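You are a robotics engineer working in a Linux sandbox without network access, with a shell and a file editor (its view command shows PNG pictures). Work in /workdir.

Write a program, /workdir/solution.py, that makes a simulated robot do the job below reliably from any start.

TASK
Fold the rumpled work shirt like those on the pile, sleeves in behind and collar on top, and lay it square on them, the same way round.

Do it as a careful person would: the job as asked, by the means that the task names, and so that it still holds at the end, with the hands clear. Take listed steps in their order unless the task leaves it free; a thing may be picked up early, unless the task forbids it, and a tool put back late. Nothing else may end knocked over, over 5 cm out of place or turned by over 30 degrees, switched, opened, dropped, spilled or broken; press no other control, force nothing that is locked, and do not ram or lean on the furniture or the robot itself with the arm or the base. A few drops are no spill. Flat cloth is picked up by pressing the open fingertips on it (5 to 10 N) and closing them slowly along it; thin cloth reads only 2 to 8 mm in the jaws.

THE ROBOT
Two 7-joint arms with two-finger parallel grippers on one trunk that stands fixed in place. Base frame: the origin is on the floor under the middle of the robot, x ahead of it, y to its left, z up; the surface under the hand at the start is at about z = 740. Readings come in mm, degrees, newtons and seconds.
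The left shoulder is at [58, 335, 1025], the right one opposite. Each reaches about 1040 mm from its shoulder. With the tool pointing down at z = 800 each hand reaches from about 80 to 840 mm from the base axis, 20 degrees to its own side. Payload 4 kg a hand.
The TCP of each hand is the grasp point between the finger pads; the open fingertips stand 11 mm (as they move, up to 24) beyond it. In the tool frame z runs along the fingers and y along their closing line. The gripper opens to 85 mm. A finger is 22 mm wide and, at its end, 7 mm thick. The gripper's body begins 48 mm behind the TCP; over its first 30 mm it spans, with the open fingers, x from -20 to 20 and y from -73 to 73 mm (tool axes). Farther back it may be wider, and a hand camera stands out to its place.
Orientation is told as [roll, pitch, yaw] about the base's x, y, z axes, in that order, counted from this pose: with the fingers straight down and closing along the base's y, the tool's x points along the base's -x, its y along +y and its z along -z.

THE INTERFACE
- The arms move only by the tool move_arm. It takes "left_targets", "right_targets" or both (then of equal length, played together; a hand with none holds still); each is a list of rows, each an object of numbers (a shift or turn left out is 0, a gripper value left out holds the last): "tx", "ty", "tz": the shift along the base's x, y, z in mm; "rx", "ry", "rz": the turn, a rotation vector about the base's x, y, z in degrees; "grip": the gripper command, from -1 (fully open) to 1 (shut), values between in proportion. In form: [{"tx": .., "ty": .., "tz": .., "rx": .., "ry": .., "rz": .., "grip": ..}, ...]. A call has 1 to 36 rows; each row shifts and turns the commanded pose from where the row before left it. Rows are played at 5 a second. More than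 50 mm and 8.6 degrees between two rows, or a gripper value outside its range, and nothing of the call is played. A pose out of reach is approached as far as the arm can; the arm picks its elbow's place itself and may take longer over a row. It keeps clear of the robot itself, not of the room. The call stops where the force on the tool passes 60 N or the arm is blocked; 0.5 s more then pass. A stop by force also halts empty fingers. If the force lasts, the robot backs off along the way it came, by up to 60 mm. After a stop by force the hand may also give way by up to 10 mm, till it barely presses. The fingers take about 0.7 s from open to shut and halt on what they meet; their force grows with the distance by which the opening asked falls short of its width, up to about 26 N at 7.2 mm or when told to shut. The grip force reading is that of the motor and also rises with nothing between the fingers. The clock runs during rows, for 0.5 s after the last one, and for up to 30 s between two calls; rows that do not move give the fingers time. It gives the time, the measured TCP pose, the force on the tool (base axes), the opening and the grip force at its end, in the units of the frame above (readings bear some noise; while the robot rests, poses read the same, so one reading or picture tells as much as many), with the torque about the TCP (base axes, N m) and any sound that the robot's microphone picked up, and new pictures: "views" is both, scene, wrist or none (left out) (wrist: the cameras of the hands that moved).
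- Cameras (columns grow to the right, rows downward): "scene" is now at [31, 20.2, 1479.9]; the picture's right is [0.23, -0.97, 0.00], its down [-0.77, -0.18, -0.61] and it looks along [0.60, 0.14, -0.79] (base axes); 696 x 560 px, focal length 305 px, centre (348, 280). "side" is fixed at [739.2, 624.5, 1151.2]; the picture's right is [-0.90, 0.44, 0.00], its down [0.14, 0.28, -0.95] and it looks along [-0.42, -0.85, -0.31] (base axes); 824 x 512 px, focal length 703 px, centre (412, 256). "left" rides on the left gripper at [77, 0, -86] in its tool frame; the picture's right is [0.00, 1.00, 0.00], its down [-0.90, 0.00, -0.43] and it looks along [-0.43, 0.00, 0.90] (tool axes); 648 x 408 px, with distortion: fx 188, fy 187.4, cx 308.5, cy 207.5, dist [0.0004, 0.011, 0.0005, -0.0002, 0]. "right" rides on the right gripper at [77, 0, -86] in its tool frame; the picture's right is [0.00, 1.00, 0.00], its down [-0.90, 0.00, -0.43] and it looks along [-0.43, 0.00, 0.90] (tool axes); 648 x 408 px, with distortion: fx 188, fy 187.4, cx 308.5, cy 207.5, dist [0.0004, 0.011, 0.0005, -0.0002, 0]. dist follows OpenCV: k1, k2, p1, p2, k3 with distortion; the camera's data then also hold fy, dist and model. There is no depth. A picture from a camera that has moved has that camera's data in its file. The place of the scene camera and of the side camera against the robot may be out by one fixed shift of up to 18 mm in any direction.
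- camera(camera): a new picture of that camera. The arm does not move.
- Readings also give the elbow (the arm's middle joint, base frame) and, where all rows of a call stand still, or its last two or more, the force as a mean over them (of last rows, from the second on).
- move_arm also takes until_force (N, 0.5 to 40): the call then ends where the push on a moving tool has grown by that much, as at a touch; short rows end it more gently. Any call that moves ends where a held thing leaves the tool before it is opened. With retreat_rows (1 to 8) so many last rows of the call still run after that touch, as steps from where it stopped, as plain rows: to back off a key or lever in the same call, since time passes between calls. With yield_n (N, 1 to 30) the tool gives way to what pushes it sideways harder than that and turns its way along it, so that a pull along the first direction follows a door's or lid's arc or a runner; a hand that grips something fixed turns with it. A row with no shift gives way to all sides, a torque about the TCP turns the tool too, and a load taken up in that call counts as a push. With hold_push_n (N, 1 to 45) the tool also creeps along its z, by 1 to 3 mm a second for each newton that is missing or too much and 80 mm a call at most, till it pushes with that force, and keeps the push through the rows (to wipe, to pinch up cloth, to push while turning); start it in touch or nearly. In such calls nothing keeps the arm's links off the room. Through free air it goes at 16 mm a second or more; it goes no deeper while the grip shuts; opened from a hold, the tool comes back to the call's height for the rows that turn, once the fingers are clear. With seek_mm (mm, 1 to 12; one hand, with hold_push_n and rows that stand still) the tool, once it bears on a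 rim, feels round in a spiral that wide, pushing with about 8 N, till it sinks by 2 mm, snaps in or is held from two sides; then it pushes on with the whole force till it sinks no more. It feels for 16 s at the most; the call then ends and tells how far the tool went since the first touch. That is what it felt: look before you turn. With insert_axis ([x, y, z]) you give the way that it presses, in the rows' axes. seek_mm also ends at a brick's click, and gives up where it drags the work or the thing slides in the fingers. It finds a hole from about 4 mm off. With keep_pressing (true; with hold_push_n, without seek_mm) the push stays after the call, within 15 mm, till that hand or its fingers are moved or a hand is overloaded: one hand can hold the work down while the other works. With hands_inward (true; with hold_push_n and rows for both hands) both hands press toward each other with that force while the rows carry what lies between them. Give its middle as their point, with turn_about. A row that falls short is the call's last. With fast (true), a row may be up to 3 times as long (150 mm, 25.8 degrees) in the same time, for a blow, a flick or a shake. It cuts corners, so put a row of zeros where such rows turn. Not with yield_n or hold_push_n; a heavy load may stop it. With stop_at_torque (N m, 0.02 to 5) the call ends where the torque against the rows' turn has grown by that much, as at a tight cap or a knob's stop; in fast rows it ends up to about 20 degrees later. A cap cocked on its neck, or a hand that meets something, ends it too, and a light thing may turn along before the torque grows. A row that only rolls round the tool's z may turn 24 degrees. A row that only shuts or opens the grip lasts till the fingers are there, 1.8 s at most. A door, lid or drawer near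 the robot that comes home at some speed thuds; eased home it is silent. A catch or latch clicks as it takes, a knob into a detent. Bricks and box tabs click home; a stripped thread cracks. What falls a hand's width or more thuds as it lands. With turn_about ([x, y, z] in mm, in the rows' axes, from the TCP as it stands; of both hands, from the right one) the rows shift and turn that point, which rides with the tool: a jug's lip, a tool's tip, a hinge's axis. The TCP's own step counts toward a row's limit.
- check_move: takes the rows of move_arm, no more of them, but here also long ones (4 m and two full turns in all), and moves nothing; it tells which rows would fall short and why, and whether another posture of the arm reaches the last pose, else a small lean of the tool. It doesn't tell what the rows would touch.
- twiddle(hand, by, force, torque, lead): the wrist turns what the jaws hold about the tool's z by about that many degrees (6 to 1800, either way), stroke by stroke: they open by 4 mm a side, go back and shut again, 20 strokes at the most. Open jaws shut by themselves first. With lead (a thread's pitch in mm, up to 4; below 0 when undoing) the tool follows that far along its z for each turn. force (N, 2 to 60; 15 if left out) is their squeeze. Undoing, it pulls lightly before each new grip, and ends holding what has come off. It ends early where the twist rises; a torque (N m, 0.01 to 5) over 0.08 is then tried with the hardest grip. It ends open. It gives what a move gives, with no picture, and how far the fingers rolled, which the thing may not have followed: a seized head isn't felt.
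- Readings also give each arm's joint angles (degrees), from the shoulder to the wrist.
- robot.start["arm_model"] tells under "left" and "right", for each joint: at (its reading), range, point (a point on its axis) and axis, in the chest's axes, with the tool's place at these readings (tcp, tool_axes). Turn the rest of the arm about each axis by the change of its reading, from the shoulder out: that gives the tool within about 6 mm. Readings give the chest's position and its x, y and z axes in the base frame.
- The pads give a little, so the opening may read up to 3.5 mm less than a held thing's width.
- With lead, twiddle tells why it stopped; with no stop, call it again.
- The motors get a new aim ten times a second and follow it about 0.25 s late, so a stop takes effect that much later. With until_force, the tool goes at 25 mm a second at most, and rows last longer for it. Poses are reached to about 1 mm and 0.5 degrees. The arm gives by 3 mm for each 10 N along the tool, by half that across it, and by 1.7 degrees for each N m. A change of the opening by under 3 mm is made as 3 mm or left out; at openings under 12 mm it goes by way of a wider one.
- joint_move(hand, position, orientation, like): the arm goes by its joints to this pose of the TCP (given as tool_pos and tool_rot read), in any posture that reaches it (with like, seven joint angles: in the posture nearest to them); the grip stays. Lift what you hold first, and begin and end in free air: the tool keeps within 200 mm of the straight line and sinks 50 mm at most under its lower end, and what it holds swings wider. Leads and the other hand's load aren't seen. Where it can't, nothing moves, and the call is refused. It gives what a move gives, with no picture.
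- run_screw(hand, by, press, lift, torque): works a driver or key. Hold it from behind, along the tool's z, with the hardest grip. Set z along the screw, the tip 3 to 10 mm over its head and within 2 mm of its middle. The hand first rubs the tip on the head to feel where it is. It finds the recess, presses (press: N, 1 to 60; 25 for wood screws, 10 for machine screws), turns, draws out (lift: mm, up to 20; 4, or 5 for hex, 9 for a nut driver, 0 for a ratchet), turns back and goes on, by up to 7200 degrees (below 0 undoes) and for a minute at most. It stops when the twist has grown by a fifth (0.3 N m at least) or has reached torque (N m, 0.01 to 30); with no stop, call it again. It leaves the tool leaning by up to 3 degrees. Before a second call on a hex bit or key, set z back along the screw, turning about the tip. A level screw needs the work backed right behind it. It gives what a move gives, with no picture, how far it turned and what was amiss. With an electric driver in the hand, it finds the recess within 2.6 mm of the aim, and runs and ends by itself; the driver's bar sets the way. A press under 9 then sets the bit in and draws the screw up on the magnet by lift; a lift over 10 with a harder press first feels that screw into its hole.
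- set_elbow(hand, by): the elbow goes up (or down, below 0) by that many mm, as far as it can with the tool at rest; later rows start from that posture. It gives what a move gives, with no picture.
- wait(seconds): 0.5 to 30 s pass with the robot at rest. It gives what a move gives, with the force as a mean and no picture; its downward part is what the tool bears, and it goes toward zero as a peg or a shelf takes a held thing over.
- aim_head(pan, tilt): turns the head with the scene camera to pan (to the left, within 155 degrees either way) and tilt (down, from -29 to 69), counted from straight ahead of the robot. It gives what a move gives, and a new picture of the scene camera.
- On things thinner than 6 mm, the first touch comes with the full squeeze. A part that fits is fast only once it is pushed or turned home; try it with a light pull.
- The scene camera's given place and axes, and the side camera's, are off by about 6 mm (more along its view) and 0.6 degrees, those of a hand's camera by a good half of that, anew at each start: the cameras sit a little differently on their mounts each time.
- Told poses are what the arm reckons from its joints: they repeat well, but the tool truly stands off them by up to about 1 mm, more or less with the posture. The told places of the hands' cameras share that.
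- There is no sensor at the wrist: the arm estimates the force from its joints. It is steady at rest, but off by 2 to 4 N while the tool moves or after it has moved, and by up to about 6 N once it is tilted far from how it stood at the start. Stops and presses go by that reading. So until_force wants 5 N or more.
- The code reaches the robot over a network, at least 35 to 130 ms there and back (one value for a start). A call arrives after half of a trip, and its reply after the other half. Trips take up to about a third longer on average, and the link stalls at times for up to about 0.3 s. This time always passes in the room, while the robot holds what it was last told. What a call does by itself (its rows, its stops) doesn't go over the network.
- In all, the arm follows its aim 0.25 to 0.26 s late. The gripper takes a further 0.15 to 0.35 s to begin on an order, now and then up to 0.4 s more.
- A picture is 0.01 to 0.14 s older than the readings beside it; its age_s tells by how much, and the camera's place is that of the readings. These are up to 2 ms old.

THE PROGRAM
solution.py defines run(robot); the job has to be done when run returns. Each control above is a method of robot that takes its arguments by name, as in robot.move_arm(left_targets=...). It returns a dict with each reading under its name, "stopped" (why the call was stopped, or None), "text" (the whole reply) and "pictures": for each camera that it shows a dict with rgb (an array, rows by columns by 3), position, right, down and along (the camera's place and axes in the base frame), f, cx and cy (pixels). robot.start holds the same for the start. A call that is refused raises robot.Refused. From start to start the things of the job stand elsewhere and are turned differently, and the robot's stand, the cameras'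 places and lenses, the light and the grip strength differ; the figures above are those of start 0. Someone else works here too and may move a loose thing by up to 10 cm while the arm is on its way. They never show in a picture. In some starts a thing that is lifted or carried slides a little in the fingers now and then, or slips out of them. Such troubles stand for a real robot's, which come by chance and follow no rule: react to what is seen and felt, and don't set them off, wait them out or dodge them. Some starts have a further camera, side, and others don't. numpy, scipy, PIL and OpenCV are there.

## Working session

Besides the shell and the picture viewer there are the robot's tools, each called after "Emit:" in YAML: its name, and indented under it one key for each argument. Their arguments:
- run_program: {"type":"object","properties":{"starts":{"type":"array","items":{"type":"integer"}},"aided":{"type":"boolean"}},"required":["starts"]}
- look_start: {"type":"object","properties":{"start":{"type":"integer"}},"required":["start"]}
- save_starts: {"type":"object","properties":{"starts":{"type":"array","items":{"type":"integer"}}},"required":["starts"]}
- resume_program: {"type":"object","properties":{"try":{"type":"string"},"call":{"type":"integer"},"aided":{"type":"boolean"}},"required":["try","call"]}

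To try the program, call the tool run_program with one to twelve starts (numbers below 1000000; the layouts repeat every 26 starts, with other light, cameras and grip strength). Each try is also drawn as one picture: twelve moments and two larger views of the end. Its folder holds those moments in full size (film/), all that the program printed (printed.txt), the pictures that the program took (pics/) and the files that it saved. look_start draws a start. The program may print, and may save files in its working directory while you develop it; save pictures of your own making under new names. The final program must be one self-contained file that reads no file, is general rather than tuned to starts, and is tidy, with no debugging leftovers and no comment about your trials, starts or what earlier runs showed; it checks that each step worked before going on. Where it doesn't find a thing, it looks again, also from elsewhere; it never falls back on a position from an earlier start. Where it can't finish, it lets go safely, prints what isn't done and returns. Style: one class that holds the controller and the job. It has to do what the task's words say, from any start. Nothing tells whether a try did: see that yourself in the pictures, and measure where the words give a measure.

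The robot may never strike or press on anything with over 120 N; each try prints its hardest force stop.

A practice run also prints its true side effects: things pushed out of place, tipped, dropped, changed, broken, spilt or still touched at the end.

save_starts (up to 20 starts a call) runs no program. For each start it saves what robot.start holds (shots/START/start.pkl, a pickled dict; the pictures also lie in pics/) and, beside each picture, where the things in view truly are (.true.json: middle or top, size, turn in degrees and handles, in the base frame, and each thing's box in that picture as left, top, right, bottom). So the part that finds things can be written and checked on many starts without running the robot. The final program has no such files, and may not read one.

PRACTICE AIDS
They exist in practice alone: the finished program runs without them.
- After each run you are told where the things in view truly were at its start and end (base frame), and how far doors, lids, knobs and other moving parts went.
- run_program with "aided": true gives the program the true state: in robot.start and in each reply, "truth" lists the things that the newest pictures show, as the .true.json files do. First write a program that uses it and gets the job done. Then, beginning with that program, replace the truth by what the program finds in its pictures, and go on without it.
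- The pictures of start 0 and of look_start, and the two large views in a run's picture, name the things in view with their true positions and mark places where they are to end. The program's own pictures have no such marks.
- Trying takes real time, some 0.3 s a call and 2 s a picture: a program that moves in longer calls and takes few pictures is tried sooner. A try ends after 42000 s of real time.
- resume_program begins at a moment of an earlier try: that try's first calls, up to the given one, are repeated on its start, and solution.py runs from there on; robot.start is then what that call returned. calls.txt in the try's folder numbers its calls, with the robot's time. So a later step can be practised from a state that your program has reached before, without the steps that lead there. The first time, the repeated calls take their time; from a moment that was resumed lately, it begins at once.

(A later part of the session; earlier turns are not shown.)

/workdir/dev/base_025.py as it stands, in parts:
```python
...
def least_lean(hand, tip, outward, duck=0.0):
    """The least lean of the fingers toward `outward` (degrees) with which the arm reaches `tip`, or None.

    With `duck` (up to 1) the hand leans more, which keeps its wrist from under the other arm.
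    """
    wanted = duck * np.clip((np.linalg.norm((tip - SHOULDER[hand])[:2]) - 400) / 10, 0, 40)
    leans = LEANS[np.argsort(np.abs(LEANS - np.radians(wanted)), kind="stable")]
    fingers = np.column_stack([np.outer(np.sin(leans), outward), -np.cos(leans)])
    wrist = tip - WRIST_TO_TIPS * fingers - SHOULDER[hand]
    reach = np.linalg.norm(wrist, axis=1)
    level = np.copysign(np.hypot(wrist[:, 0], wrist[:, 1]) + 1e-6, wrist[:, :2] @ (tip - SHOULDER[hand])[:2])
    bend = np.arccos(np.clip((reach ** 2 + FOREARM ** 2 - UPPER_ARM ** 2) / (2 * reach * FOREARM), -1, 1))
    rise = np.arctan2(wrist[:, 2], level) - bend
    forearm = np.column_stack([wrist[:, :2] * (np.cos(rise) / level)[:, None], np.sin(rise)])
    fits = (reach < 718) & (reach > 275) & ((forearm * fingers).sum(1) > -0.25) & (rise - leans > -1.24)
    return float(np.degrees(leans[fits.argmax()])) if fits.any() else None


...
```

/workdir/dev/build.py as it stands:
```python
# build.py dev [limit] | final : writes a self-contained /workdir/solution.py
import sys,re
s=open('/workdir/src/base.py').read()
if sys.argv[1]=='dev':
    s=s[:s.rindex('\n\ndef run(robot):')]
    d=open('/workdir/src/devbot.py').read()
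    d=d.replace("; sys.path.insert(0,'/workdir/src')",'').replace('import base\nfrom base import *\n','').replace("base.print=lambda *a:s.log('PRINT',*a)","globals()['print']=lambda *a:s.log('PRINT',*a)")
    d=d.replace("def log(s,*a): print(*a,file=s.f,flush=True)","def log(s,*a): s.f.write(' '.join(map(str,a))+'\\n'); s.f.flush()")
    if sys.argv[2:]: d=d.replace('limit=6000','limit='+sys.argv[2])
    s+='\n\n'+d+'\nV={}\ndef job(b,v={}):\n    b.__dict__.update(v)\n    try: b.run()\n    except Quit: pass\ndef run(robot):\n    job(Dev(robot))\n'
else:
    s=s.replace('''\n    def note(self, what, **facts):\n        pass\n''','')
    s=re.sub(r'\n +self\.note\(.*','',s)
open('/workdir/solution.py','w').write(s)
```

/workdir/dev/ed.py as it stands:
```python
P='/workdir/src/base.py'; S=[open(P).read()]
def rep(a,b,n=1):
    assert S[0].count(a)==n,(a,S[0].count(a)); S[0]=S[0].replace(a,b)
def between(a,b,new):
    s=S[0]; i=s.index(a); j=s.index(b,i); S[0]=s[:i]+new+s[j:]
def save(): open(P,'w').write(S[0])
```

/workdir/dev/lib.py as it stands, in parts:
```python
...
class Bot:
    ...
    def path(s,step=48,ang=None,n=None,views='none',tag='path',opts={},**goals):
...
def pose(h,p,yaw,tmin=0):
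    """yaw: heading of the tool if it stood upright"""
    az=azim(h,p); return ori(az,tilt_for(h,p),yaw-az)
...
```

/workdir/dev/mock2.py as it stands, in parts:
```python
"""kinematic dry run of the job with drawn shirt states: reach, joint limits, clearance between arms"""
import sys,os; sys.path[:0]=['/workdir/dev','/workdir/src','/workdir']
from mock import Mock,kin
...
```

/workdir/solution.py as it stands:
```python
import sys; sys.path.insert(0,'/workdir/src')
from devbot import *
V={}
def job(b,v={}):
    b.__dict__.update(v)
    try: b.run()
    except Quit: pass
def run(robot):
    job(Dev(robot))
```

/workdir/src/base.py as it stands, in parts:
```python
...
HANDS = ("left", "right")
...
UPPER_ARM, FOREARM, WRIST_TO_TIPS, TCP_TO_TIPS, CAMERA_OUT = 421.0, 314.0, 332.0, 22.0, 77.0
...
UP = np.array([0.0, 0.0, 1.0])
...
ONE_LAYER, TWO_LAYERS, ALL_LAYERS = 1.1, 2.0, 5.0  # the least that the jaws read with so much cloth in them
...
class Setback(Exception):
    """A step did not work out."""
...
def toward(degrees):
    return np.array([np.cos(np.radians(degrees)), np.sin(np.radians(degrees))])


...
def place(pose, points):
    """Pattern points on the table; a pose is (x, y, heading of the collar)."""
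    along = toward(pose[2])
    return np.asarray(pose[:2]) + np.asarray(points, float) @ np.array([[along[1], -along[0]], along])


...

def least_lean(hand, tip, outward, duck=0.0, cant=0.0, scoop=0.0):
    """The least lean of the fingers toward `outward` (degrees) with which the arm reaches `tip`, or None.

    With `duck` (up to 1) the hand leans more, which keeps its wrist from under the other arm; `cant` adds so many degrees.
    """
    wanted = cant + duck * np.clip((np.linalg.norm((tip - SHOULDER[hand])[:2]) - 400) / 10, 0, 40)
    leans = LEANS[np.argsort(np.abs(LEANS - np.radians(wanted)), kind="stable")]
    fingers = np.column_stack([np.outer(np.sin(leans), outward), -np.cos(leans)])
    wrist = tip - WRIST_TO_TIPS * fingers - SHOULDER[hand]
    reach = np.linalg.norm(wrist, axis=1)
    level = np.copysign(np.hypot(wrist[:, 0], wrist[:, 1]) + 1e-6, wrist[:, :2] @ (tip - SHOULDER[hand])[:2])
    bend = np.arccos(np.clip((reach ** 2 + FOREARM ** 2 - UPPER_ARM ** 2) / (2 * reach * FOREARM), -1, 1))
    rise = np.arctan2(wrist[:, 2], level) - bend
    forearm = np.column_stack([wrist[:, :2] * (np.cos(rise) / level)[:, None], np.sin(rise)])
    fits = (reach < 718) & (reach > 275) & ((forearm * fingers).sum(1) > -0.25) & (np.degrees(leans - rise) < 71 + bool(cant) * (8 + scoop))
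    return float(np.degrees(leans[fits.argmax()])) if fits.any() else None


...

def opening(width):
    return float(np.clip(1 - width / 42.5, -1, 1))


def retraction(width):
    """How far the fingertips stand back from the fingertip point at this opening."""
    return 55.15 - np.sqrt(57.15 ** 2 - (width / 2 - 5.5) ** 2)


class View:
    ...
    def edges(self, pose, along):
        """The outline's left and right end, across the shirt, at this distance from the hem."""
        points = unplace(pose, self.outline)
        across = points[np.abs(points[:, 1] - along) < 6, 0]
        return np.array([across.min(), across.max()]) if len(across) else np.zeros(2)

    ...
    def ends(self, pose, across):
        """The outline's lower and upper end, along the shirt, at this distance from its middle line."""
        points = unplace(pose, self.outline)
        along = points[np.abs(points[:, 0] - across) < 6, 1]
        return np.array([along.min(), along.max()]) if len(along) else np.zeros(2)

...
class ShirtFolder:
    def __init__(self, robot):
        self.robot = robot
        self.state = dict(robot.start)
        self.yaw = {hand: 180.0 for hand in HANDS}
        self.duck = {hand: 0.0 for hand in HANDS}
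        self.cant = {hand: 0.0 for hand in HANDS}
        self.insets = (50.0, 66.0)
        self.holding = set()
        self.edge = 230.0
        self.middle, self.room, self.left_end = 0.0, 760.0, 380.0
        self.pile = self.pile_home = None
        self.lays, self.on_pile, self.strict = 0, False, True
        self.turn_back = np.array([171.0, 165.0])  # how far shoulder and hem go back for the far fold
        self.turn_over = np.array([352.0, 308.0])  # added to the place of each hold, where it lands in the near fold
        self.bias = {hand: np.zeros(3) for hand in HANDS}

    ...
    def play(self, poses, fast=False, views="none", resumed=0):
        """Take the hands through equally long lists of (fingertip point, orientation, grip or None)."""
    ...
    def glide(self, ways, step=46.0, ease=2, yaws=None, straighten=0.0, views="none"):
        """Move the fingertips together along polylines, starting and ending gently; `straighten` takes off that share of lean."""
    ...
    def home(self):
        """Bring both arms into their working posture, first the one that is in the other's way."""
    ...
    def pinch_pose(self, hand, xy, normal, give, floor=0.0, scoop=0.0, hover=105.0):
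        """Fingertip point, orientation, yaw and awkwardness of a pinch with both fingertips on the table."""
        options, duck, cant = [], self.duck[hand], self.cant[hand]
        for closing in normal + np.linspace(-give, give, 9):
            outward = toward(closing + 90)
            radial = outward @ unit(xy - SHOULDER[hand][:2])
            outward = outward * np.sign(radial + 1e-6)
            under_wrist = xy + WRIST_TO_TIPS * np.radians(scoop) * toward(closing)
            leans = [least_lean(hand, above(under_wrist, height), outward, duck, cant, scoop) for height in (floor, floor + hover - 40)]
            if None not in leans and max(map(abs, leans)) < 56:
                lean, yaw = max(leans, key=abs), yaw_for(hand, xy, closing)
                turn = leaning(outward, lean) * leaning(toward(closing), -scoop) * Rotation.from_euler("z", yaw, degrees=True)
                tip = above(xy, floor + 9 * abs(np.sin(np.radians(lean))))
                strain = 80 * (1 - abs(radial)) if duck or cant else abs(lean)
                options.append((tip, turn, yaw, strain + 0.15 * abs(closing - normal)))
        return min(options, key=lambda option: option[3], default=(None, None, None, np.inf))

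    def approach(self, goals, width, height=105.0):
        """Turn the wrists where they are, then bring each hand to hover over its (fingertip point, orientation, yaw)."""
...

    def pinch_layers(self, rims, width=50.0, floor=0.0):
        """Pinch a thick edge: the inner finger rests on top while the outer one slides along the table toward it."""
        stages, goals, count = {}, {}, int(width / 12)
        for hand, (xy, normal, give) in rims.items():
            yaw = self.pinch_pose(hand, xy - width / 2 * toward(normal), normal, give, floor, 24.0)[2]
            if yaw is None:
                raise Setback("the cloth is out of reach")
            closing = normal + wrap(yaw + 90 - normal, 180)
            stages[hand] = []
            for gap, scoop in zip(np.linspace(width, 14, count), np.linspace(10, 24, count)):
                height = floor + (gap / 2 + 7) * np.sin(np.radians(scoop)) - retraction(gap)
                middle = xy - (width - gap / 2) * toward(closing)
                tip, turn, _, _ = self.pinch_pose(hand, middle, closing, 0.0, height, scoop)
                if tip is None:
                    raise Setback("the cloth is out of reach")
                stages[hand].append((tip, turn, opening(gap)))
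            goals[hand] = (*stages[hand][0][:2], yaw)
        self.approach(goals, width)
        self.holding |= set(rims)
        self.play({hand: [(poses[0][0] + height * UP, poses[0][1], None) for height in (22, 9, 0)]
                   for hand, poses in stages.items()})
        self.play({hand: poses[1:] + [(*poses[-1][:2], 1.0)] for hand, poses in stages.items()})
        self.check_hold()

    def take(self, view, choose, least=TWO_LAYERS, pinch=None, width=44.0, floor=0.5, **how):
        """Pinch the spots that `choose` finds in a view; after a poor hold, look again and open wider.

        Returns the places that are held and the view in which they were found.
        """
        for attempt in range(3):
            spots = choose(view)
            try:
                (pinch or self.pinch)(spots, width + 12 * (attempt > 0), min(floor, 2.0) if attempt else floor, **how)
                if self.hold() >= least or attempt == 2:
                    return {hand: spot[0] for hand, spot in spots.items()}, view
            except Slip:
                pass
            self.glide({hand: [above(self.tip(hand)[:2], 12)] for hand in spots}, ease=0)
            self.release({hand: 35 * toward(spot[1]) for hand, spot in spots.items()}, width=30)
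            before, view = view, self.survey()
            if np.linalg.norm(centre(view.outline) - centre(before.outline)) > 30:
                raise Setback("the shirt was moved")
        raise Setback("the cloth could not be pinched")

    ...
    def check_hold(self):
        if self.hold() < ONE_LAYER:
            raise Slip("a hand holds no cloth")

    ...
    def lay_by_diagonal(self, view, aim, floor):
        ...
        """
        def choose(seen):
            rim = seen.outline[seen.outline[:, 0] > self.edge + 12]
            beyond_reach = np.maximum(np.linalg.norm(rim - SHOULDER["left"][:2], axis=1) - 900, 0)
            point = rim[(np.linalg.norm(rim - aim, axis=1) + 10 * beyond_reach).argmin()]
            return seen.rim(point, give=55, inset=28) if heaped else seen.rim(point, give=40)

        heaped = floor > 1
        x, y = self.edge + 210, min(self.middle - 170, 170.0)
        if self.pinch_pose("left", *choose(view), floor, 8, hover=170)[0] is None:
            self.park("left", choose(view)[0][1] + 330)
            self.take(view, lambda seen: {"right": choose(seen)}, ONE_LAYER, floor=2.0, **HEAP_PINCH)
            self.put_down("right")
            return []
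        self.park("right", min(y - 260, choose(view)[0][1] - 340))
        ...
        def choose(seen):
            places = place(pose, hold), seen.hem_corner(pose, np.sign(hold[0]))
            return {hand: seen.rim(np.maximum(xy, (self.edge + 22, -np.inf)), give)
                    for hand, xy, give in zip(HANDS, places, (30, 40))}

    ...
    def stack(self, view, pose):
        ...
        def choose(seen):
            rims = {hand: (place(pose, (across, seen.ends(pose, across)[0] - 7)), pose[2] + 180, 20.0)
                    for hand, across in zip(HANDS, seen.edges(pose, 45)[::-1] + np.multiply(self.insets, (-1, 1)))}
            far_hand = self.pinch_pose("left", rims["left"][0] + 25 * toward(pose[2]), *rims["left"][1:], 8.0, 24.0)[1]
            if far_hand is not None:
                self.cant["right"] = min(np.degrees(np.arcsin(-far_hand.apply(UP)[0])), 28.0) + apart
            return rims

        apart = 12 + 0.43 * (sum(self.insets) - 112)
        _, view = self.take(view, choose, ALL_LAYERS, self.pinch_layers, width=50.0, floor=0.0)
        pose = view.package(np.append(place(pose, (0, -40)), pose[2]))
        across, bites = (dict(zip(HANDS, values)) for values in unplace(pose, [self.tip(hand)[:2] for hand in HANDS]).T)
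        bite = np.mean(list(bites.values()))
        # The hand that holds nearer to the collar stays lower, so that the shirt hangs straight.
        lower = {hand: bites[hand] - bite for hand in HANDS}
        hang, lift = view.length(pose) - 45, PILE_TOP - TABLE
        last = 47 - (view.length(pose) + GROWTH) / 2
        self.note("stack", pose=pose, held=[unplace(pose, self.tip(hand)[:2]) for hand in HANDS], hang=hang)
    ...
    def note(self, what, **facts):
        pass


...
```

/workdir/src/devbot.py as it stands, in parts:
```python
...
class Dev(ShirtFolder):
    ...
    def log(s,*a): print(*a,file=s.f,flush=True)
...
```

```bash
cd /workdir; cat > /tmp/e3.py <<'E'
import sys; sys.path.insert(0,'/workdir/dev')
from ed import *
rep('def least_lean(hand, tip, outward, duck=0.0, cant=0.0, scoop=0.0):','def least_lean(hand, tip, outward, duck=0.0, cant=0.0):')
rep('(np.degrees(leans - rise) < 71 + bool(cant) * (8 + scoop))','(rise - leans > -1.24)')
rep('outward, duck, cant, scoop) for height in','outward, duck, cant) for height in')
rep('normal, give, floor, 24.0)[2]','normal, give, floor, self.scoop)[2]')
rep('np.linspace(10, 24, count)','np.linspace(10, self.scoop, count)')
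rep('8.0, 24.0)[1]','8.0, self.scoop)[1]')
rep('self.insets = (50.0, 66.0)','self.insets, self.scoop = (50.0, 66.0), 16.0')
save()
E
python /tmp/e3.py; python dev/mock2.py 2>&1 | grep -v "fold_hem\|scan<survey" | cut -c1-200
```

```text
== 1 t 259 middle 12
#93 [182.2|2] approach<pinch_layers(6) L[743, 5, 846] t17 j3,7:-9,-19 R[560, -19, 842] t25 j3,7:-9,-2  CLOSE 39 (5, 2, 4)
#95 [185.6|2] pinch_layers<take(4) L[774, 12, 746] t17 j3,7:2,-15 R[593, 12, 748] t25 j3,7:-8,-2  CLOSE 32 (1, 2, 4)
#96 [187.0|2] pinch_layers<take(4) L[781, 29, 748] t22 j3,7:6,-19 R[587, 29, 749] t28 j3,7:-17,2  CLOSE 31 (2, 2, 4)
#97 [190.2|2] stack<fold_and_stack(13) L[780, 89, 1096] t27 j3,7:-7,0 R[587, 89, 1096] t33 j3,7:6,-15  CLOSE 43 (12, 2, 4)
#98 [195.6|3] stack<fold_and_stack(24) L[848, -144, 1111] t53 j3,7:6,-99 R[875, -335, 1111] t35 j3,7:-7,117  CLOSE 40 (3, 2, 4)
== 3 t 267 middle 62
#96 [187.8|2] approach<pinch_layers(6) L[773, 8, 843] t23 j3,7:-8,-22 R[597, -20, 841] t27 j3,7:-7,6  CLOSE 25 (5, 2, 4)
#98 [191.2|3] pinch_layers<take(4) L[814, 13, 747] t23 j3,7:2,-16 R[633, 12, 748] t27 j3,7:-7,6  CLOSE 21 (1, 2, 4)
#99 [192.6|3] pinch_layers<take(4) L[821, 29, 749] t26 j3,7:7,-20 R[627, 29, 750] t30 j3,7:-16,10  CLOSE 18 (2, 2, 4)
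#100 [195.8|3] stack<fold_and_stack(13) L[820, 89, 1097] t33 j3,7:-8,0 R[627, 89, 1097] t38 j3,7:11,-10  CLOSE 34 (0, 2, 4)
#101 [200.4|3] stack<fold_and_stack(20) L[893, -172, 1111] t64 j3,7:4,-87 R[855, -361, 1111] t33 j3,7:0,101  CLOSE 35 (5, 2, 4)
== 6 t 260 middle -138
#93 [181.4|2] approach<pinch_layers(5) L[678, -141, 843] t25 j3,7:3,-34 R[519, -162, 845] t19 j3,7:-20,3  CLOSE -15 (4, 2, 4)
#95 [184.8|2] pinch_layers<take(4) L[722, -137, 748] t24 j3,7:3,-32 R[543, -137, 747] t19 j3,7:-6,31  CLOSE -8 (0, 2, 4)
#96 [186.2|3] pinch_layers<take(4) L[729, -121, 750] t29 j3,7:7,-37 R[539, -119, 748] t23 j3,7:-15,36  CLOSE -5 (2, 2, 4)
#97 [189.6|3] stack<fold_and_stack(14) L[728, -60, 1097] t29 j3,7:-11,-13 R[539, -61, 1096] t42 j3,7:31,-7  CLOSE 10 (0, 2, 4)
#99 [198.0|3] stack<fold_and_stack(15) L[414, -402, 799] t19 j3,7:2,-121 R[467, -584, 799] t0 j3,7:24,151  CLOSE j7 151
#100 [199.6|3] release<stack(5) L[379, -412, 889] t20 j3,7:2,-124 R[432, -594, 889] t0 j3,7:28,151  CLOSE j7 151
#101 [201.8|3] park<view_pile(8) L[440, 94, 1075] t0 j3,7:-8,-34 R[432, -594, 889] t0 j3,7:28,151  CLOSE j7 151
== 8 t 262 middle 12
== 10 t 221 middle 403
#87 [172.0|2] stack<fold_and_stack(13) L[725, 179, 1096] t15 j3,7:-13,-1 R[535, 179, 1097] t19 j3,7:8,-25  CLOSE 37 (10, 1, 2)
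#88 [177.2|2] stack<fold_and_stack(23) L[713, -14, 1111] t25 j3,7:-1,-98 R[738, -203, 1112] t17 j3,7:-6,105  CLOSE 35 (4, 2, 4)
== 18 t 223 middle 470
#85 [168.0|2] pinch_layers<take(4) L[774, 171, 745] t10 j3,7:6,2 R[593, 170, 747] t24 j3,7:3,-15  CLOSE 42 (1, 1, 1)
#86 [169.4|2] pinch_layers<take(4) L[781, 187, 747] t16 j3,7:9,-1 R[587, 188, 749] t26 j3,7:-5,-9  CLOSE 40 (2, 1, 1)
#87 [172.6|2] stack<fold_and_stack(13) L[780, 247, 1096] t22 j3,7:0,14 R[587, 247, 1096] t30 j3,7:8,-25  CLOSE 30 (7, 1, 2)
#88 [177.6|2] stack<fold_and_stack(22) L[790, 41, 1111] t32 j3,7:12,-86 R[784, -153, 1111] t25 j3,7:-3,94  CLOSE 40 (3, 2, 4)
== 22 t 268 middle -38
#97 [191.4|3] approach<pinch_layers(6) L[769, -39, 841] t27 j3,7:-6,-29 R[602, -70, 841] t26 j3,7:-12,10  CLOSE 3 (4, 2, 4)
#98 [192.8|3] pinch_layers<take(4) L[818, -37, 748] t27 j3,7:-6,-25 R[637, -37, 748] t26 j3,7:-11,10  CLOSE 3 (0, 2, 4)
#99 [194.2|3] pinch_layers<take(4) L[825, -21, 750] t31 j3,7:-2,-29 R[631, -21, 750] t29 j3,7:-20,14  CLOSE 2 (2, 2, 4)
#100 [197.6|3] stack<fold_and_stack(14) L[824, 39, 1096] t36 j3,7:-20,-6 R[631, 39, 1096] t42 j3,7:8,-7  CLOSE 15 (0, 2, 4)
#101 [202.2|3] stack<fold_and_stack(20) L[843, -215, 1111] t60 j3,7:-7,-97 R[809, -406, 1111] t26 j3,7:-2,105  CLOSE 42 (1, 2, 4)
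== 21 t 257 middle -32
#93 [181.0|2] approach<pinch_layers(6) L[697, -42, 847] t14 j3,7:5,-18 R[514, -61, 844] t22 j3,7:-21,-13  CLOSE 40 (5, 2, 4)
#95 [184.4|2] pinch_layers<take(4) L[722, -32, 746] t14 j3,7:5,-18 R[541, -31, 747] t22 j3,7:-5,20  CLOSE 36 (1, 2, 4)
#96 [185.8|2] pinch_layers<take(4) L[729, -15, 748] t19 j3,7:9,-21 R[535, -15, 749] t25 j3,7:-15,25  CLOSE 34 (0, 2, 4)
#97 [189.2|2] stack<fold_and_stack(14) L[728, 45, 1097] t22 j3,7:-3,-4 R[535, 45, 1096] t30 j3,7:27,-8  CLOSE 45 (0, 2, 4)
== 5 t 220 middle 404
#83 [163.8|2] approach<pinch_layers(8) L[685, 86, 847] t10 j3,7:-10,-29 R[496, 77, 847] t17 j3,7:3,-10  CLOSE 44 (5, 2, 4)
#85 [167.2|2] pinch_layers<take(4) L[686, 104, 744] t9 j3,7:5,-25 R[513, 102, 746] t17 j3,7:2,-9  CLOSE 41 (1, 1, 1)
#86 [168.6|2] pinch_layers<take(4) L[686, 122, 746] t15 j3,7:7,-27 R[507, 119, 748] t21 j3,7:-6,-4  CLOSE 38 (2, 1, 1)
#87 [171.8|2] stack<fold_and_stack(13) L[686, 180, 1095] t9 j3,7:-1,-13 R[507, 180, 1098] t15 j3,7:12,-26  CLOSE 10 (9, 1, 2)
#88 [176.2|2] stack<fold_and_stack(19) L[709, -124, 1110] t33 j3,7:8,-100 R[660, -296, 1112] t5 j3,7:2,91  CLOSE 17 (0, 1, 2)
#89 [179.8|2] stack<fold_and_stack(15) L[401, -35, 799] t0 j3,7:7,-109 R[349, -207, 799] t0 j3,7:-1,70  CLOSE 40 (7, 2, 4)
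#90 [181.4|2] release<stack(5) L[366, -25, 889] t0 j3,7:8,-112 R[315, -197, 889] t0 j3,7:-1,67  CLOSE 41 (0, 2, 4)
== 11 t 213 middle 64
== 25 t 226 middle 332
#90 [181.4|3] stack<fold_and_stack(25) L[707, -69, 1111] t29 j3,7:8,-96 R[780, -249, 1111] t22 j3,7:-6,118  CLOSE 42 (2, 2, 4)
== 20 t 264 middle -88
#95 [187.0|3] approach<pinch_layers(6) L[724, -90, 842] t25 j3,7:6,-28 R[560, -117, 844] t23 j3,7:-12,16  CLOSE -5 (5, 2, 4)
#96 [188.4|3] pinch_layers<take(4) L[770, -87, 748] t25 j3,7:5,-26 R[589, -87, 747] t23 j3,7:-12,16  CLOSE -1 (0, 2, 4)
#97 [189.8|3] pinch_layers<take(4) L[777, -71, 750] t29 j3,7:10,-30 R[583, -71, 749] t26 j3,7:-20,21  CLOSE 1 (0, 2, 4)
#98 [193.2|3] stack<fold_and_stack(14) L[776, -11, 1097] t32 j3,7:-7,-7 R[583, -12, 1097] t42 j3,7:13,-5  CLOSE 15 (0, 2, 4)
```

```bash
cd /workdir; cat > /tmp/e4.py <<'E'
import sys; sys.path.insert(0,'/workdir/dev')
from ed import *
between('    def pinch_layers(','    def take(','''    def scooping(self, hand, xy, closing, width, floor):
        """The poses in which the outer finger slides from `xy` along the table to the inner one, and their yaw."""
        poses, count = [], int(width / 12)
        for gap, scoop in zip(np.linspace(width, 14, count), np.linspace(10, self.scoop, count)):
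            height = floor + (gap / 2 + 7) * np.sin(np.radians(scoop)) - retraction(gap)
            tip, turn, yaw, _ = self.pinch_pose(hand, xy - (width - gap / 2) * toward(closing), closing, 0.0, height, scoop)
            if tip is None:
                raise Setback("the cloth is out of reach")
            poses.append((tip, turn, opening(gap)))
        return poses, yaw

    def pinch_layers(self, rims, width, floor):
        """Pinch a thick edge: the inner finger rests on top while the outer one pushes all layers toward it."""
        stages, goals = {}, {}
        for hand, rim in rims.items():
            stages[hand], yaw = self.scooping(hand, *rim, width, floor)
            goals[hand] = (*stages[hand][0][:2], yaw)
        self.approach(goals, width, 70.0)
        self.holding |= set(rims)
        self.play({hand: [(poses[0][0] + height * UP, poses[0][1], None) for height in (22, 9, 0)]
                   for hand, poses in stages.items()})
        self.play({hand: poses[1:] + [(*poses[-1][:2], 1.0)] for hand, poses in stages.items()})
        self.check_hold()

''')
between('''        def choose(seen):
            rims = {hand: (place(pose, (across, seen.ends''','''        _, view = self.take(view, choose, ALL_LAYERS''','''        def choose(seen):
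            for inset in range(self.inset, 30, -4):
                spots = zip(HANDS, seen.edges(pose, 45)[::-1] + (8 - inset, 8 + inset), (160, 200))
                rims = {hand: (place(pose, (across, seen.ends(pose, across)[0] - 7)), pose[2] + turn) for hand, across, turn in spots}
                far = self.scooping("left", *rims["left"], 50, 0)[0]
                self.cant["right"] = min(np.degrees(far[-1][1].apply(UP)[0]) * -1, 28) + 15
                near = self.scooping("right", *rims["right"], 50, 0)[0]
                if min(map(camera_gap, near, far)) > self.clear:
                    break
            self.note("inset", inset=inset, gap=min(map(camera_gap, near, far)))
            return rims

''')
rep('self.insets, self.scoop = (50.0, 66.0), 16.0','self.inset, self.scoop, self.clear = 70, 17.0, 68')
rep('''def opening(width):''','''def camera_gap(pose, other):
    """From the camera of the hand at one (fingertip point, orientation, grip) to the axis of the other hand."""
    camera = pose[0] + pose[1].apply([-CAMERA_OUT, 0, 110])
    return np.linalg.norm(np.cross(camera - other[0], other[1].apply(UP)))


def opening(width):''')
save()
E
python /tmp/e4.py; python dev/mock2.py 2>&1 | grep -v "fold_hem\|scan<survey" | cut -c1-200; grep inset /tmp/mock_start*/log.txt
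```

```text
== 1 t 260 middle 12
#93 [182.2|3] approach<pinch_layers(6) L[743, 7, 813] t16 j3,7:-8,-19 R[583, -9, 811] t25 j3,7:-9,-1  CLOSE 21 (5, 2, 4)
#95 [185.6|3] pinch_layers<take(4) L[762, 13, 746] t16 j3,7:2,-14 R[605, 12, 748] t25 j3,7:-8,-1  CLOSE 15 (1, 2, 4)
#96 [187.0|3] pinch_layers<take(4) L[769, 29, 748] t21 j3,7:7,-19 R[599, 29, 750] t29 j3,7:-19,4  CLOSE 12 (1, 2, 4)
#97 [190.4|3] stack<fold_and_stack(14) L[768, 89, 1096] t25 j3,7:-6,0 R[599, 89, 1097] t33 j3,7:6,-15  CLOSE 22 (0, 2, 4)
#98 [195.8|3] stack<fold_and_stack(24) L[850, -155, 1111] t55 j3,7:6,-99 R[873, -323, 1111] t35 j3,7:-8,116  CLOSE 24 (6, 2, 4)
#99 [199.4|3] stack<fold_and_stack(15) L[531, -200, 799] t1 j3,7:8,-117 R[554, -368, 799] t0 j3,7:-8,117  CLOSE 34 (14, 2, 4)
#100 [201.0|3] release<stack(5) L[495, -205, 889] t1 j3,7:8,-119 R[518, -373, 889] t0 j3,7:-10,119  CLOSE 32 (2, 2, 4)
== 3 t 267 middle 62
#96 [188.0|2] approach<pinch_layers(7) L[777, 9, 812] t21 j3,7:-8,-20 R[620, -10, 809] t28 j3,7:-7,6  CLOSE 11 (5, 2, 4)
#98 [191.4|2] pinch_layers<take(4) L[802, 13, 747] t21 j3,7:2,-15 R[645, 12, 748] t28 j3,7:-7,6  CLOSE 5 (1, 2, 4)
#99 [192.8|3] pinch_layers<take(4) L[809, 29, 749] t26 j3,7:7,-20 R[639, 30, 750] t31 j3,7:-18,12  CLOSE 2 (2, 2, 4)
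#100 [196.2|3] stack<fold_and_stack(14) L[808, 89, 1096] t31 j3,7:-7,0 R[639, 89, 1096] t38 j3,7:11,-10  CLOSE 12 (0, 2, 4)
#101 [200.8|3] stack<fold_and_stack(20) L[890, -183, 1111] t65 j3,7:4,-87 R[857, -350, 1111] t33 j3,7:-1,100  CLOSE 19 (5, 2, 4)
#102 [204.4|3] stack<fold_and_stack(15) L[574, -121, 799] t0 j3,7:6,-98 R[541, -288, 799] t0 j3,7:-1,93  CLOSE 32 (13, 2, 4)
#103 [206.0|3] release<stack(5) L[539, -114, 889] t0 j3,7:6,-99 R[506, -281, 889] t0 j3,7:-2,92  CLOSE 32 (0, 2, 4)
== 6 t 259 middle -138
#93 [181.6|2] approach<pinch_layers(6) L[696, -139, 811] t25 j3,7:4,-34 R[523, -156, 813] t19 j3,7:-20,10  CLOSE -8 (4, 2, 4)
#95 [185.0|3] pinch_layers<take(4) L[726, -137, 748] t25 j3,7:4,-33 R[537, -138, 747] t19 j3,7:-5,44  CLOSE -2 (0, 2, 4)
#96 [186.4|3] pinch_layers<take(4) L[733, -121, 750] t30 j3,7:9,-38 R[531, -121, 749] t24 j3,7:-15,50  CLOSE 1 (2, 2, 4)
#97 [189.8|3] stack<fold_and_stack(14) L[732, -61, 1097] t30 j3,7:-10,-13 R[531, -62, 1096] t43 j3,7:37,-3  CLOSE 16 (0, 2, 4)
#99 [198.0|3] stack<fold_and_stack(15) L[413, -398, 799] t18 j3,7:2,-121 R[468, -592, 799] t0 j3,7:31,156  CLOSE j7 156
#100 [199.6|3] release<stack(5) L[379, -408, 889] t19 j3,7:2,-123 R[434, -601, 889] t0 j3,7:35,155  CLOSE j7 155
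#101 [201.6|3] park<view_pile(7) L[440, 94, 1075] t0 j3,7:-8,-34 R[434, -601, 889] t0 j3,7:35,155  CLOSE j7 155
== 8 t 262 middle 12
#97 [189.8|2] pinch_layers<take(4) L[682, 13, 744] t10 j3,7:2,-14 R[525, 12, 747] t22 j3,7:-1,14  CLOSE 36 (1, 2, 4)
#98 [191.2|3] pinch_layers<take(4) L[689, 29, 746] t17 j3,7:6,-16 R[519, 29, 749] t26 j3,7:-14,20  CLOSE 34 (0, 2, 4)
#99 [194.6|3] stack<fold_and_stack(14) L[688, 89, 1096] t14 j3,7:-4,-2 R[519, 89, 1096] t23 j3,7:26,-13  CLOSE 34 (13, 2, 4)
#100 [199.8|3] stack<fold_and_stack(23) L[687, -367, 1111] t57 j3,7:6,-99 R[736, -529, 1111] t20 j3,7:19,116  CLOSE 29 (4, 2, 4)
== 10 t 221 middle 403
#84 [166.2|2] approach<pinch_layers(8) L[706, 91, 813] t10 j3,7:-6,-9 R[534, 82, 812] t23 j3,7:0,-12  CLOSE 44 (5, 2, 4)
#85 [167.6|2] pinch_layers<take(4) L[711, 102, 744] t9 j3,7:-6,-9 R[553, 102, 747] t23 j3,7:-1,-12  CLOSE 40 (1, 2, 4)
#86 [169.0|2] pinch_layers<take(4) L[717, 119, 746] t16 j3,7:-2,-12 R[547, 119, 749] t26 j3,7:-11,-6  CLOSE 40 (0, 2, 4)
#87 [172.2|2] stack<fold_and_stack(13) L[716, 179, 1096] t14 j3,7:-13,4 R[547, 179, 1096] t21 j3,7:8,-24  CLOSE 26 (12, 2, 4)
#88 [177.4|2] stack<fold_and_stack(23) L[714, -23, 1111] t26 j3,7:-1,-99 R[736, -191, 1111] t17 j3,7:-6,104  CLOSE 21 (7, 2, 4)
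#89 [181.0|3] stack<fold_and_stack(15) L[396, -63, 799] t0 j3,7:-1,-121 R[417, -231, 799] t0 j3,7:-6,96  CLOSE 32 (12, 2, 4)
#90 [182.6|3] release<stack(5) L[360, -67, 889] t0 j3,7:-2,-124 R[381, -236, 889] t0 j3,7:-9,98  CLOSE 32 (0, 2, 4)
== 18 t 223 middle 470
#85 [168.0|2] pinch_layers<take(4) L[762, 171, 744] t10 j3,7:6,2 R[605, 170, 748] t24 j3,7:3,-14  CLOSE 38 (1, 1, 1)
#86 [169.4|2] pinch_layers<take(4) L[769, 187, 746] t17 j3,7:10,-1 R[599, 187, 750] t28 j3,7:-6,-7  CLOSE 36 (2, 1, 1)
#87 [172.6|2] stack<fold_and_stack(13) L[768, 247, 1096] t20 j3,7:0,14 R[599, 246, 1096] t32 j3,7:8,-24  CLOSE 29 (12, 2, 4)
#88 [177.6|2] stack<fold_and_stack(22) L[791, 29, 1111] t33 j3,7:12,-87 R[785, -140, 1111] t26 j3,7:-3,93  CLOSE 26 (3, 2, 4)
#89 [181.2|2] stack<fold_and_stack(15) L[469, 41, 799] t0 j3,7:11,-95 R[463, -130, 799] t0 j3,7:-4,79  CLOSE 32 (7, 2, 4)
#90 [182.8|2] release<stack(5) L[433, 42, 889] t0 j3,7:12,-99 R[427, -129, 889] t0 j3,7:-5,77  CLOSE 33 (0, 2, 4)
== 22 t 269 middle -38
#97 [191.6|3] approach<pinch_layers(7) L[786, -38, 810] t27 j3,7:-5,-28 R[614, -59, 810] t26 j3,7:-12,9  CLOSE 3 (5, 2, 4)
#98 [193.0|3] pinch_layers<take(4) L[818, -37, 748] t27 j3,7:-6,-25 R[637, -37, 748] t26 j3,7:-11,9  CLOSE 4 (0, 2, 4)
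#99 [194.4|3] pinch_layers<take(4) L[825, -21, 750] t31 j3,7:-1,-30 R[631, -21, 750] t29 j3,7:-21,15  CLOSE 1 (2, 2, 4)
#100 [197.8|3] stack<fold_and_stack(14) L[824, 39, 1096] t36 j3,7:-19,-6 R[631, 39, 1097] t43 j3,7:8,-7  CLOSE 13 (0, 2, 4)
#101 [202.4|3] stack<fold_and_stack(20) L[843, -215, 1111] t60 j3,7:-6,-97 R[809, -406, 1111] t26 j3,7:-3,105  CLOSE 44 (3, 2, 4)
== 21 t 257 middle -32
#93 [181.0|2] approach<pinch_layers(6) L[695, -39, 813] t14 j3,7:5,-18 R[535, -51, 812] t22 j3,7:-19,-13  CLOSE 18 (5, 2, 4)
#95 [184.4|3] pinch_layers<take(4) L[710, -31, 746] t14 j3,7:5,-18 R[553, -32, 747] t22 j3,7:-2,25  CLOSE 15 (1, 2, 4)
#96 [185.8|3] pinch_layers<take(4) L[717, -15, 748] t20 j3,7:9,-22 R[547, -15, 749] t26 j3,7:-14,31  CLOSE 14 (2, 2, 4)
#97 [189.2|3] stack<fold_and_stack(14) L[716, 45, 1096] t20 j3,7:-3,-4 R[547, 45, 1096] t31 j3,7:31,-5  CLOSE 25 (0, 2, 4)
#98 [194.2|3] stack<fold_and_stack(22) L[784, -258, 1111] t56 j3,7:8,-98 R[824, -424, 1111] t29 j3,7:18,121  CLOSE 32 (6, 2, 4)
== 5 t 222 middle 404
#83 [164.0|2] approach<pinch_layers(8) L[678, 91, 813] t10 j3,7:-11,-14 R[506, 83, 811] t23 j3,7:3,-10  CLOSE 42 (5, 2, 4)
#85 [167.4|2] pinch_layers<take(4) L[683, 103, 744] t9 j3,7:2,-8 R[525, 102, 747] t23 j3,7:2,-9  CLOSE 40 (1, 2, 4)
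#86 [168.8|2] pinch_layers<take(4) L[689, 119, 746] t16 j3,7:6,-11 R[519, 119, 749] t26 j3,7:-10,-3  CLOSE 40 (0, 2, 4)
#87 [172.0|2] stack<fold_and_stack(13) L[689, 179, 1097] t10 j3,7:-4,6 R[519, 178, 1096] t21 j3,7:13,-24  CLOSE 35 (12, 2, 4)
#88 [176.4|3] stack<fold_and_stack(19) L[710, -121, 1111] t33 j3,7:6,-87 R[663, -284, 1111] t6 j3,7:3,90  CLOSE 23 (8, 2, 4)
#89 [180.0|3] stack<fold_and_stack(15) L[400, -32, 799] t0 j3,7:5,-97 R[354, -196, 799] t0 j3,7:0,70  CLOSE 32 (7, 2, 4)
#90 [181.6|3] release<stack(5) L[366, -22, 889] t0 j3,7:6,-100 R[319, -186, 889] t0 j3,7:0,65  CLOSE 33 (1, 2, 4)
== 11 t 213 middle 64
#82 [159.0|2] pinch_layers<take(4) L[682, 13, 744] t10 j3,7:4,-13 R[525, 12, 747] t22 j3,7:-7,-6  CLOSE 36 (1, 2, 4)
#83 [160.4|2] pinch_layers<take(4) L[689, 29, 746] t17 j3,7:7,-16 R[519, 29, 749] t26 j3,7:-18,-1  CLOSE 34 (0, 2, 4)
#84 [163.8|2] stack<fold_and_stack(14) L[688, 89, 1096] t14 j3,7:-2,-1 R[519, 89, 1096] t23 j3,7:7,-20  CLOSE 34 (13, 2, 4)
#85 [168.8|2] stack<fold_and_stack(22) L[625, -358, 1111] t49 j3,7:7,-99 R[655, -525, 1111] t8 j3,7:4,114  CLOSE 30 (3, 2, 4)
#87 [174.0|2] release<stack(5) L[273, -421, 889] t16 j3,7:8,-123 R[304, -588, 889] t0 j3,7:4,143  CLOSE 45 (0, 3, 4)
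== 25 t 226 middle 332
#85 [167.8|2] approach<pinch_layers(8) L[701, 23, 813] t10 j3,7:-16,-18 R[533, 12, 811] t24 j3,7:-5,-4  CLOSE 45 (7, 2, 4)
#87 [171.2|2] pinch_layers<take(4) L[711, 33, 745] t10 j3,7:3,-12 R[553, 32, 747] t24 j3,7:-5,-4  CLOSE 33 (1, 2, 4)
#88 [172.6|2] pinch_layers<take(4) L[717, 49, 747] t17 j3,7:7,-14 R[547, 49, 749] t27 j3,7:-17,2  CLOSE 33 (0, 2, 4)
#89 [176.0|2] stack<fold_and_stack(14) L[716, 109, 1097] t17 j3,7:-3,1 R[547, 108, 1096] t24 j3,7:9,-18  CLOSE 29 (13, 2, 4)
#90 [181.6|3] stack<fold_and_stack(25) L[711, -80, 1111] t30 j3,7:8,-97 R[776, -238, 1111] t21 j3,7:-6,117  CLOSE 26 (4, 2, 4)
#91 [185.2|3] stack<fold_and_stack(15) L[414, -200, 799] t0 j3,7:8,-119 R[477, -358, 799] t0 j3,7:-7,124  CLOSE 30 (8, 2, 4)
#92 [186.8|3] release<stack(5) L[380, -213, 889] t0 j3,7:8,-123 R[444, -371, 889] t0 j3,7:-9,128  CLOSE 30 (0, 2, 4)
== 20 t 264 middle -88
#95 [187.0|3] approach<pinch_layers(6) L[740, -89, 810] t25 j3,7:6,-27 R[570, -107, 811] t23 j3,7:-12,16  CLOSE -2 (4, 2, 4)
#96 [188.4|3] pinch_layers<take(4) L[770, -87, 748] t25 j3,7:6,-26 R[589, -87, 747] t23 j3,7:-12,16  CLOSE 0 (0, 2, 4)
#97 [189.8|3] pinch_layers<take(4) L[777, -71, 750] t30 j3,7:11,-32 R[583, -71, 749] t26 j3,7:-22,21  CLOSE -1 (2, 2, 4)
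#98 [193.2|3] stack<fold_and_stack(14) L[776, -11, 1097] t32 j3,7:-7,-7 R[583, -12, 1096] t43 j3,7:12,-5  CLOSE 12 (0, 2, 4)
/tmp/mock_start1/log.txt:   >> inset inset=70.0 gap=84.1
/tmp/mock_start10/log.txt:   >> inset inset=70.0 gap=112.5
/tmp/mock_start11/log.txt:   >> inset inset=70.0 gap=106.5
/tmp/mock_start18/log.txt:   >> inset inset=70.0 gap=111.7
/tmp/mock_start20/log.txt:   >> inset inset=58.0 gap=68.2
/tmp/mock_start21/log.txt:   >> inset inset=70.0 gap=85.6
/tmp/mock_start22/log.txt:   >> inset inset=58.0 gap=70.9
/tmp/mock_start25/log.txt:   >> inset inset=70.0 gap=104.9
/tmp/mock_start3/log.txt:   >> inset inset=70.0 gap=72.8
/tmp/mock_start5/log.txt:   >> inset inset=70.0 gap=112.5
/tmp/mock_start6/log.txt:   >> inset inset=54.0 gap=71.2
/tmp/mock_start8/log.txt:   >> inset inset=70.0 gap=106.5
```

```bash
cd /workdir; python dev/build.py dev 3000; cat >> solution.py <<'E'
def run(robot):
    b=Dev(robot); b.home()
    for axis,y in((667,-120),(715,-50)):
        try:
            for k,inset in enumerate(range(50,95,6)):
                b.cant['right']=0
                far,yl=b.scooping('left',np.array([axis+135-inset+8,y]),250,50,75); b.cant['right']=43
                near,yr=b.scooping('right',np.array([axis-135+inset+8,y]),290,50,75)
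                if k==0: b.approach({'left':(*far[0][:2],yl),'right':(*near[0][:2],yr)},50,70)
                for i in(0,-1):
                    b.play({'left':[far[i]]+[(*far[i][:2],None)]*2,'right':[near[i]]+[(*near[i][:2],None)]*2},views='scene' if i else 'none')
                    b.note('gap',inset=inset,gap=camera_gap(near[i],far[i]),off=[b.tip('left')-far[i][0],b.tip('right')-near[i][0]],F=[b.state[h+'_wrist_force'] for h in HANDS])
                if max(np.linalg.norm(b.state[h+'_wrist_force']) for h in HANDS)>9 or np.linalg.norm(b.tip('right')-near[-1][0])>5: break
        except Setback as e: b.log('SETBACK',e)
        b.cant['right']=0; b.glide({'left':[b.tip('left')+[30,40,150]],'right':[b.tip('right')+[-40,-40,150]]}); b.home()
    b.glide({'left':[[480,-20,900]],'right':[[480,-300,900]]},yaws={'left':270,'right':270})
    for s in range(180,120,-8):
        try: b.glide({'left':[[480,-160+s/2,880]],'right':[[480,-160-s/2,880]]})
        except Setback as e: b.log('SETBACK',e); break
        b.note('side',s=s,F=[b.state[h+'_wrist_force'] for h in HANDS])
        if max(np.linalg.norm(b.state[h+'_wrist_force']) for h in HANDS)>9: break
E
```

```text
(no output)
```

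Emit:
run_program:
  starts: [10]
  aided: true

```text
start 10: the program crashed; ended at 31 s after 15 calls; force stops 0; side effects: none; picture: runs/026_start10/film.png
truly, at the start (base frame, mm): rumpled work shirt middle [494.0, 547.0, 785.0], its own corners (two of the hem, then the upper outer ends) [[492.0, 559.0, 795.0], [416.0, 512.0, 741.0], [469.0, 555.0, 741.0], [532.0, 428.0, 741.0]], the middle of its top edge [501.0, 510.0, 744.0], 13% lying open; folded work shirt middle [542.0, -133.0, 769.0], turned -81.0 degrees; folded work shirt middle [546.0, -132.0, 749.0], turned -84.0 degrees
truly, at the end (base frame, mm): rumpled work shirt middle [494.0, 547.0, 785.0], its own corners (two of the hem, then the upper outer ends) [[492.0, 559.0, 795.0], [416.0, 512.0, 741.0], [469.0, 555.0, 741.0], [532.0, 428.0, 741.0]], the middle of its top edge [501.0, 510.0, 744.0], 13% lying open; folded work shirt middle [542.0, -133.0, 769.0], turned -81.0 degrees; folded work shirt middle [546.0, -132.0, 749.0], turned -84.0 degrees
Traceback (most recent call last):
  File "solution.py", line 1284, in run
    b.cant['right']=0; b.glide({'left':[b.tip('left')+[30,40,150]],'right':[b.tip('right')+[-40,-40,150]]}); b.home()
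                       ~~~~~~~^^^^^^^^^^^^^^^^^^^^^^^^^^^^^^^^^^^^^^^^^^^^^^^^^^^^^^^^^^^^^^^^^^^^^^^^^^^^^
  File "solution.py", line 472, in glide
    return self.play(poses, fast=step > 48, views=views)
           ~~~~~~~~~^^^^^^^^^^^^^^^^^^^^^^^^^^^^^^^^^^^^
  File "solution.py", line 452, in play
    raise Setback(f"the {hand} hand fell short")
<run_path>.Setback: the left hand fell short
```

```bash
cd /workdir; cut -c1-330 runs/026_start10/log.txt | grep -v "^#.*run(.) .*j3,7:[-0-9,]* $"
```

```text
#5 [19.9|32] run<<module>(4) L[768, -95, 820] w50.4 t28 F1 j3,7:1,-28 R[582, -96, 823] w50.4 t28 F1 j3,7:-8,38 
   >> gap inset=50.0 gap=79.9 off=[[-0.6, 1.6, -2.9], [0.5, 0.2, -0.2]] F=[[0.6, 0.8, -0.4], [-0.4, 1.8, 0.1]]
#6 [21.0|35] run<<module>(3) L[775, -80, 825] w14.4 t33 F2 j3,7:7,-33 R[576, -79, 825] w14.4 t31 F3 j3,7:-19,44 
   >> gap inset=50.0 gap=72.9 off=[[0.226, -0.489, -0.412], [0.285, 0.648, 0.268]] F=[[-0.7, 1.9, 0.2], [-0.6, 2.0, 2.3]]
#7 [22.2|38] run<<module>(3) L[762, -96, 824] w50.4 t27 F1 j3,7:1,-27 R[587, -97, 823] w50.4 t28 F2 j3,7:-8,38 
   >> gap inset=56.0 gap=72.3 off=[[-0.16, 0.192, 0.434], [-0.366, -0.961, -0.006]] F=[[0.5, 1.5, -0.7], [-2.1, -0.3, -0.3]]
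#8 [23.3|41] run<<module>(3) L[769, -80, 825] w14.4 t32 F0 j3,7:6,-33 R[581, -80, 825] w14.4 t31 F1 j3,7:-18,43 
   >> gap inset=56.0 gap=65.8 off=[[0.715, -0.042, -0.312], [0.04, 0.027, 0.255]] F=[[0.5, 0.3, -0.5], [-1.0, -0.5, 0.6]]
#9 [24.6|43] run<<module>(3) L[756, -96, 823] w50.4 t27 F2 j3,7:1,-28 R[593, -96, 823] w50.4 t28 F3 j3,7:-8,37 
   >> gap inset=62.0 gap=61.8 off=[[-0.53, 0.316, 0.05], [0.006, 0.168, -0.571]] F=[[-0.7, 0.8, -2.0], [-1.2, 2.8, -1.5]]
#10 [25.8|47] run<<module>(3) L[762, -80, 825] w14.4 t31 F1 j3,7:6,-32 R[587, -79, 825] w14.4 t31 F1 j3,7:-18,43 
   >> gap inset=62.0 gap=58.5 off=[[-0.347, -0.602, -0.225], [-0.021, 0.547, 0.202]] F=[[0.6, 0.6, -1.2], [-1.5, 0.6, 1.0]]
#11 [26.9|49] run<<module>(3) L[751, -96, 824] w50.4 t26 F3 j3,7:1,-28 R[600, -97, 823] w50.4 t28 F1 j3,7:-7,36 
   >> gap inset=68.0 gap=53.9 off=[[0.873, 0.668, 0.69], [0.255, -0.969, -0.0]] F=[[2.5, 2.1, -0.1], [-1.5, 1.3, 0.2]]
#12 [28.1|53] run<<module>(3) L[757, -78, 827] w14.4 t29 F6 j3,7:5,-31 R[592, -80, 824] w14.4 t32 F3 j3,7:-20,44 
   >> gap inset=68.0 gap=52.6 off=[[0.6, 1.5, 1.6], [-1.8, 0.0, -1.2]] F=[[3.9, 3.9, 2.4], [-2.5, -1.9, -1.7]]
#13 [29.3|56] run<<module>(3) L[746, -94, 821] w50.4 t24 F9 j3,7:1,-26 R[604, -95, 824] w50.4 t30 F9 j3,7:-10,38 
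   >> gap inset=74.0 gap=47.7 off=[[1.0, 2.5, -1.7], [-1.6, 2.0, 1.1]] F=[[9.0, 1.3, 0.2], [-9.0, 0.7, -0.3]]
#14 [30.5|60] run<<module>(3) L[746, -91, 820] w14.4 t24 F12 j3,7:1,-27 R[601, -87, 825] w14.4 t31 F12 j3,7:-16,42  left hand out of reach, approached as far as the arm can: row 1 (row 1: the arm would meet the other arm; short by 12.0 mm and 7.0 degrees) right hand out of reach, approached as far as the arm can: row 1 (row 1: t
   >> gap inset=74.0 gap=44.9 off=[[-4.3, -11.9, -4.5], [1.3, -7.2, -0.0]] F=[[12.0, 1.7, 0.4], [-12.6, -2.9, -0.4]]
#15 [31.3|62] run<<module>(9) L[745, -94, 822] w14.4 t23 F5 j3,7:0,-25 R[603, -87, 826] w14.4 t30 F6 j3,7:-14,41  right hand out of reach, approached as far as the arm can: row 1 (row 1: the arm would meet the other arm; short by 4.0 mm and 8.0 degrees)
```

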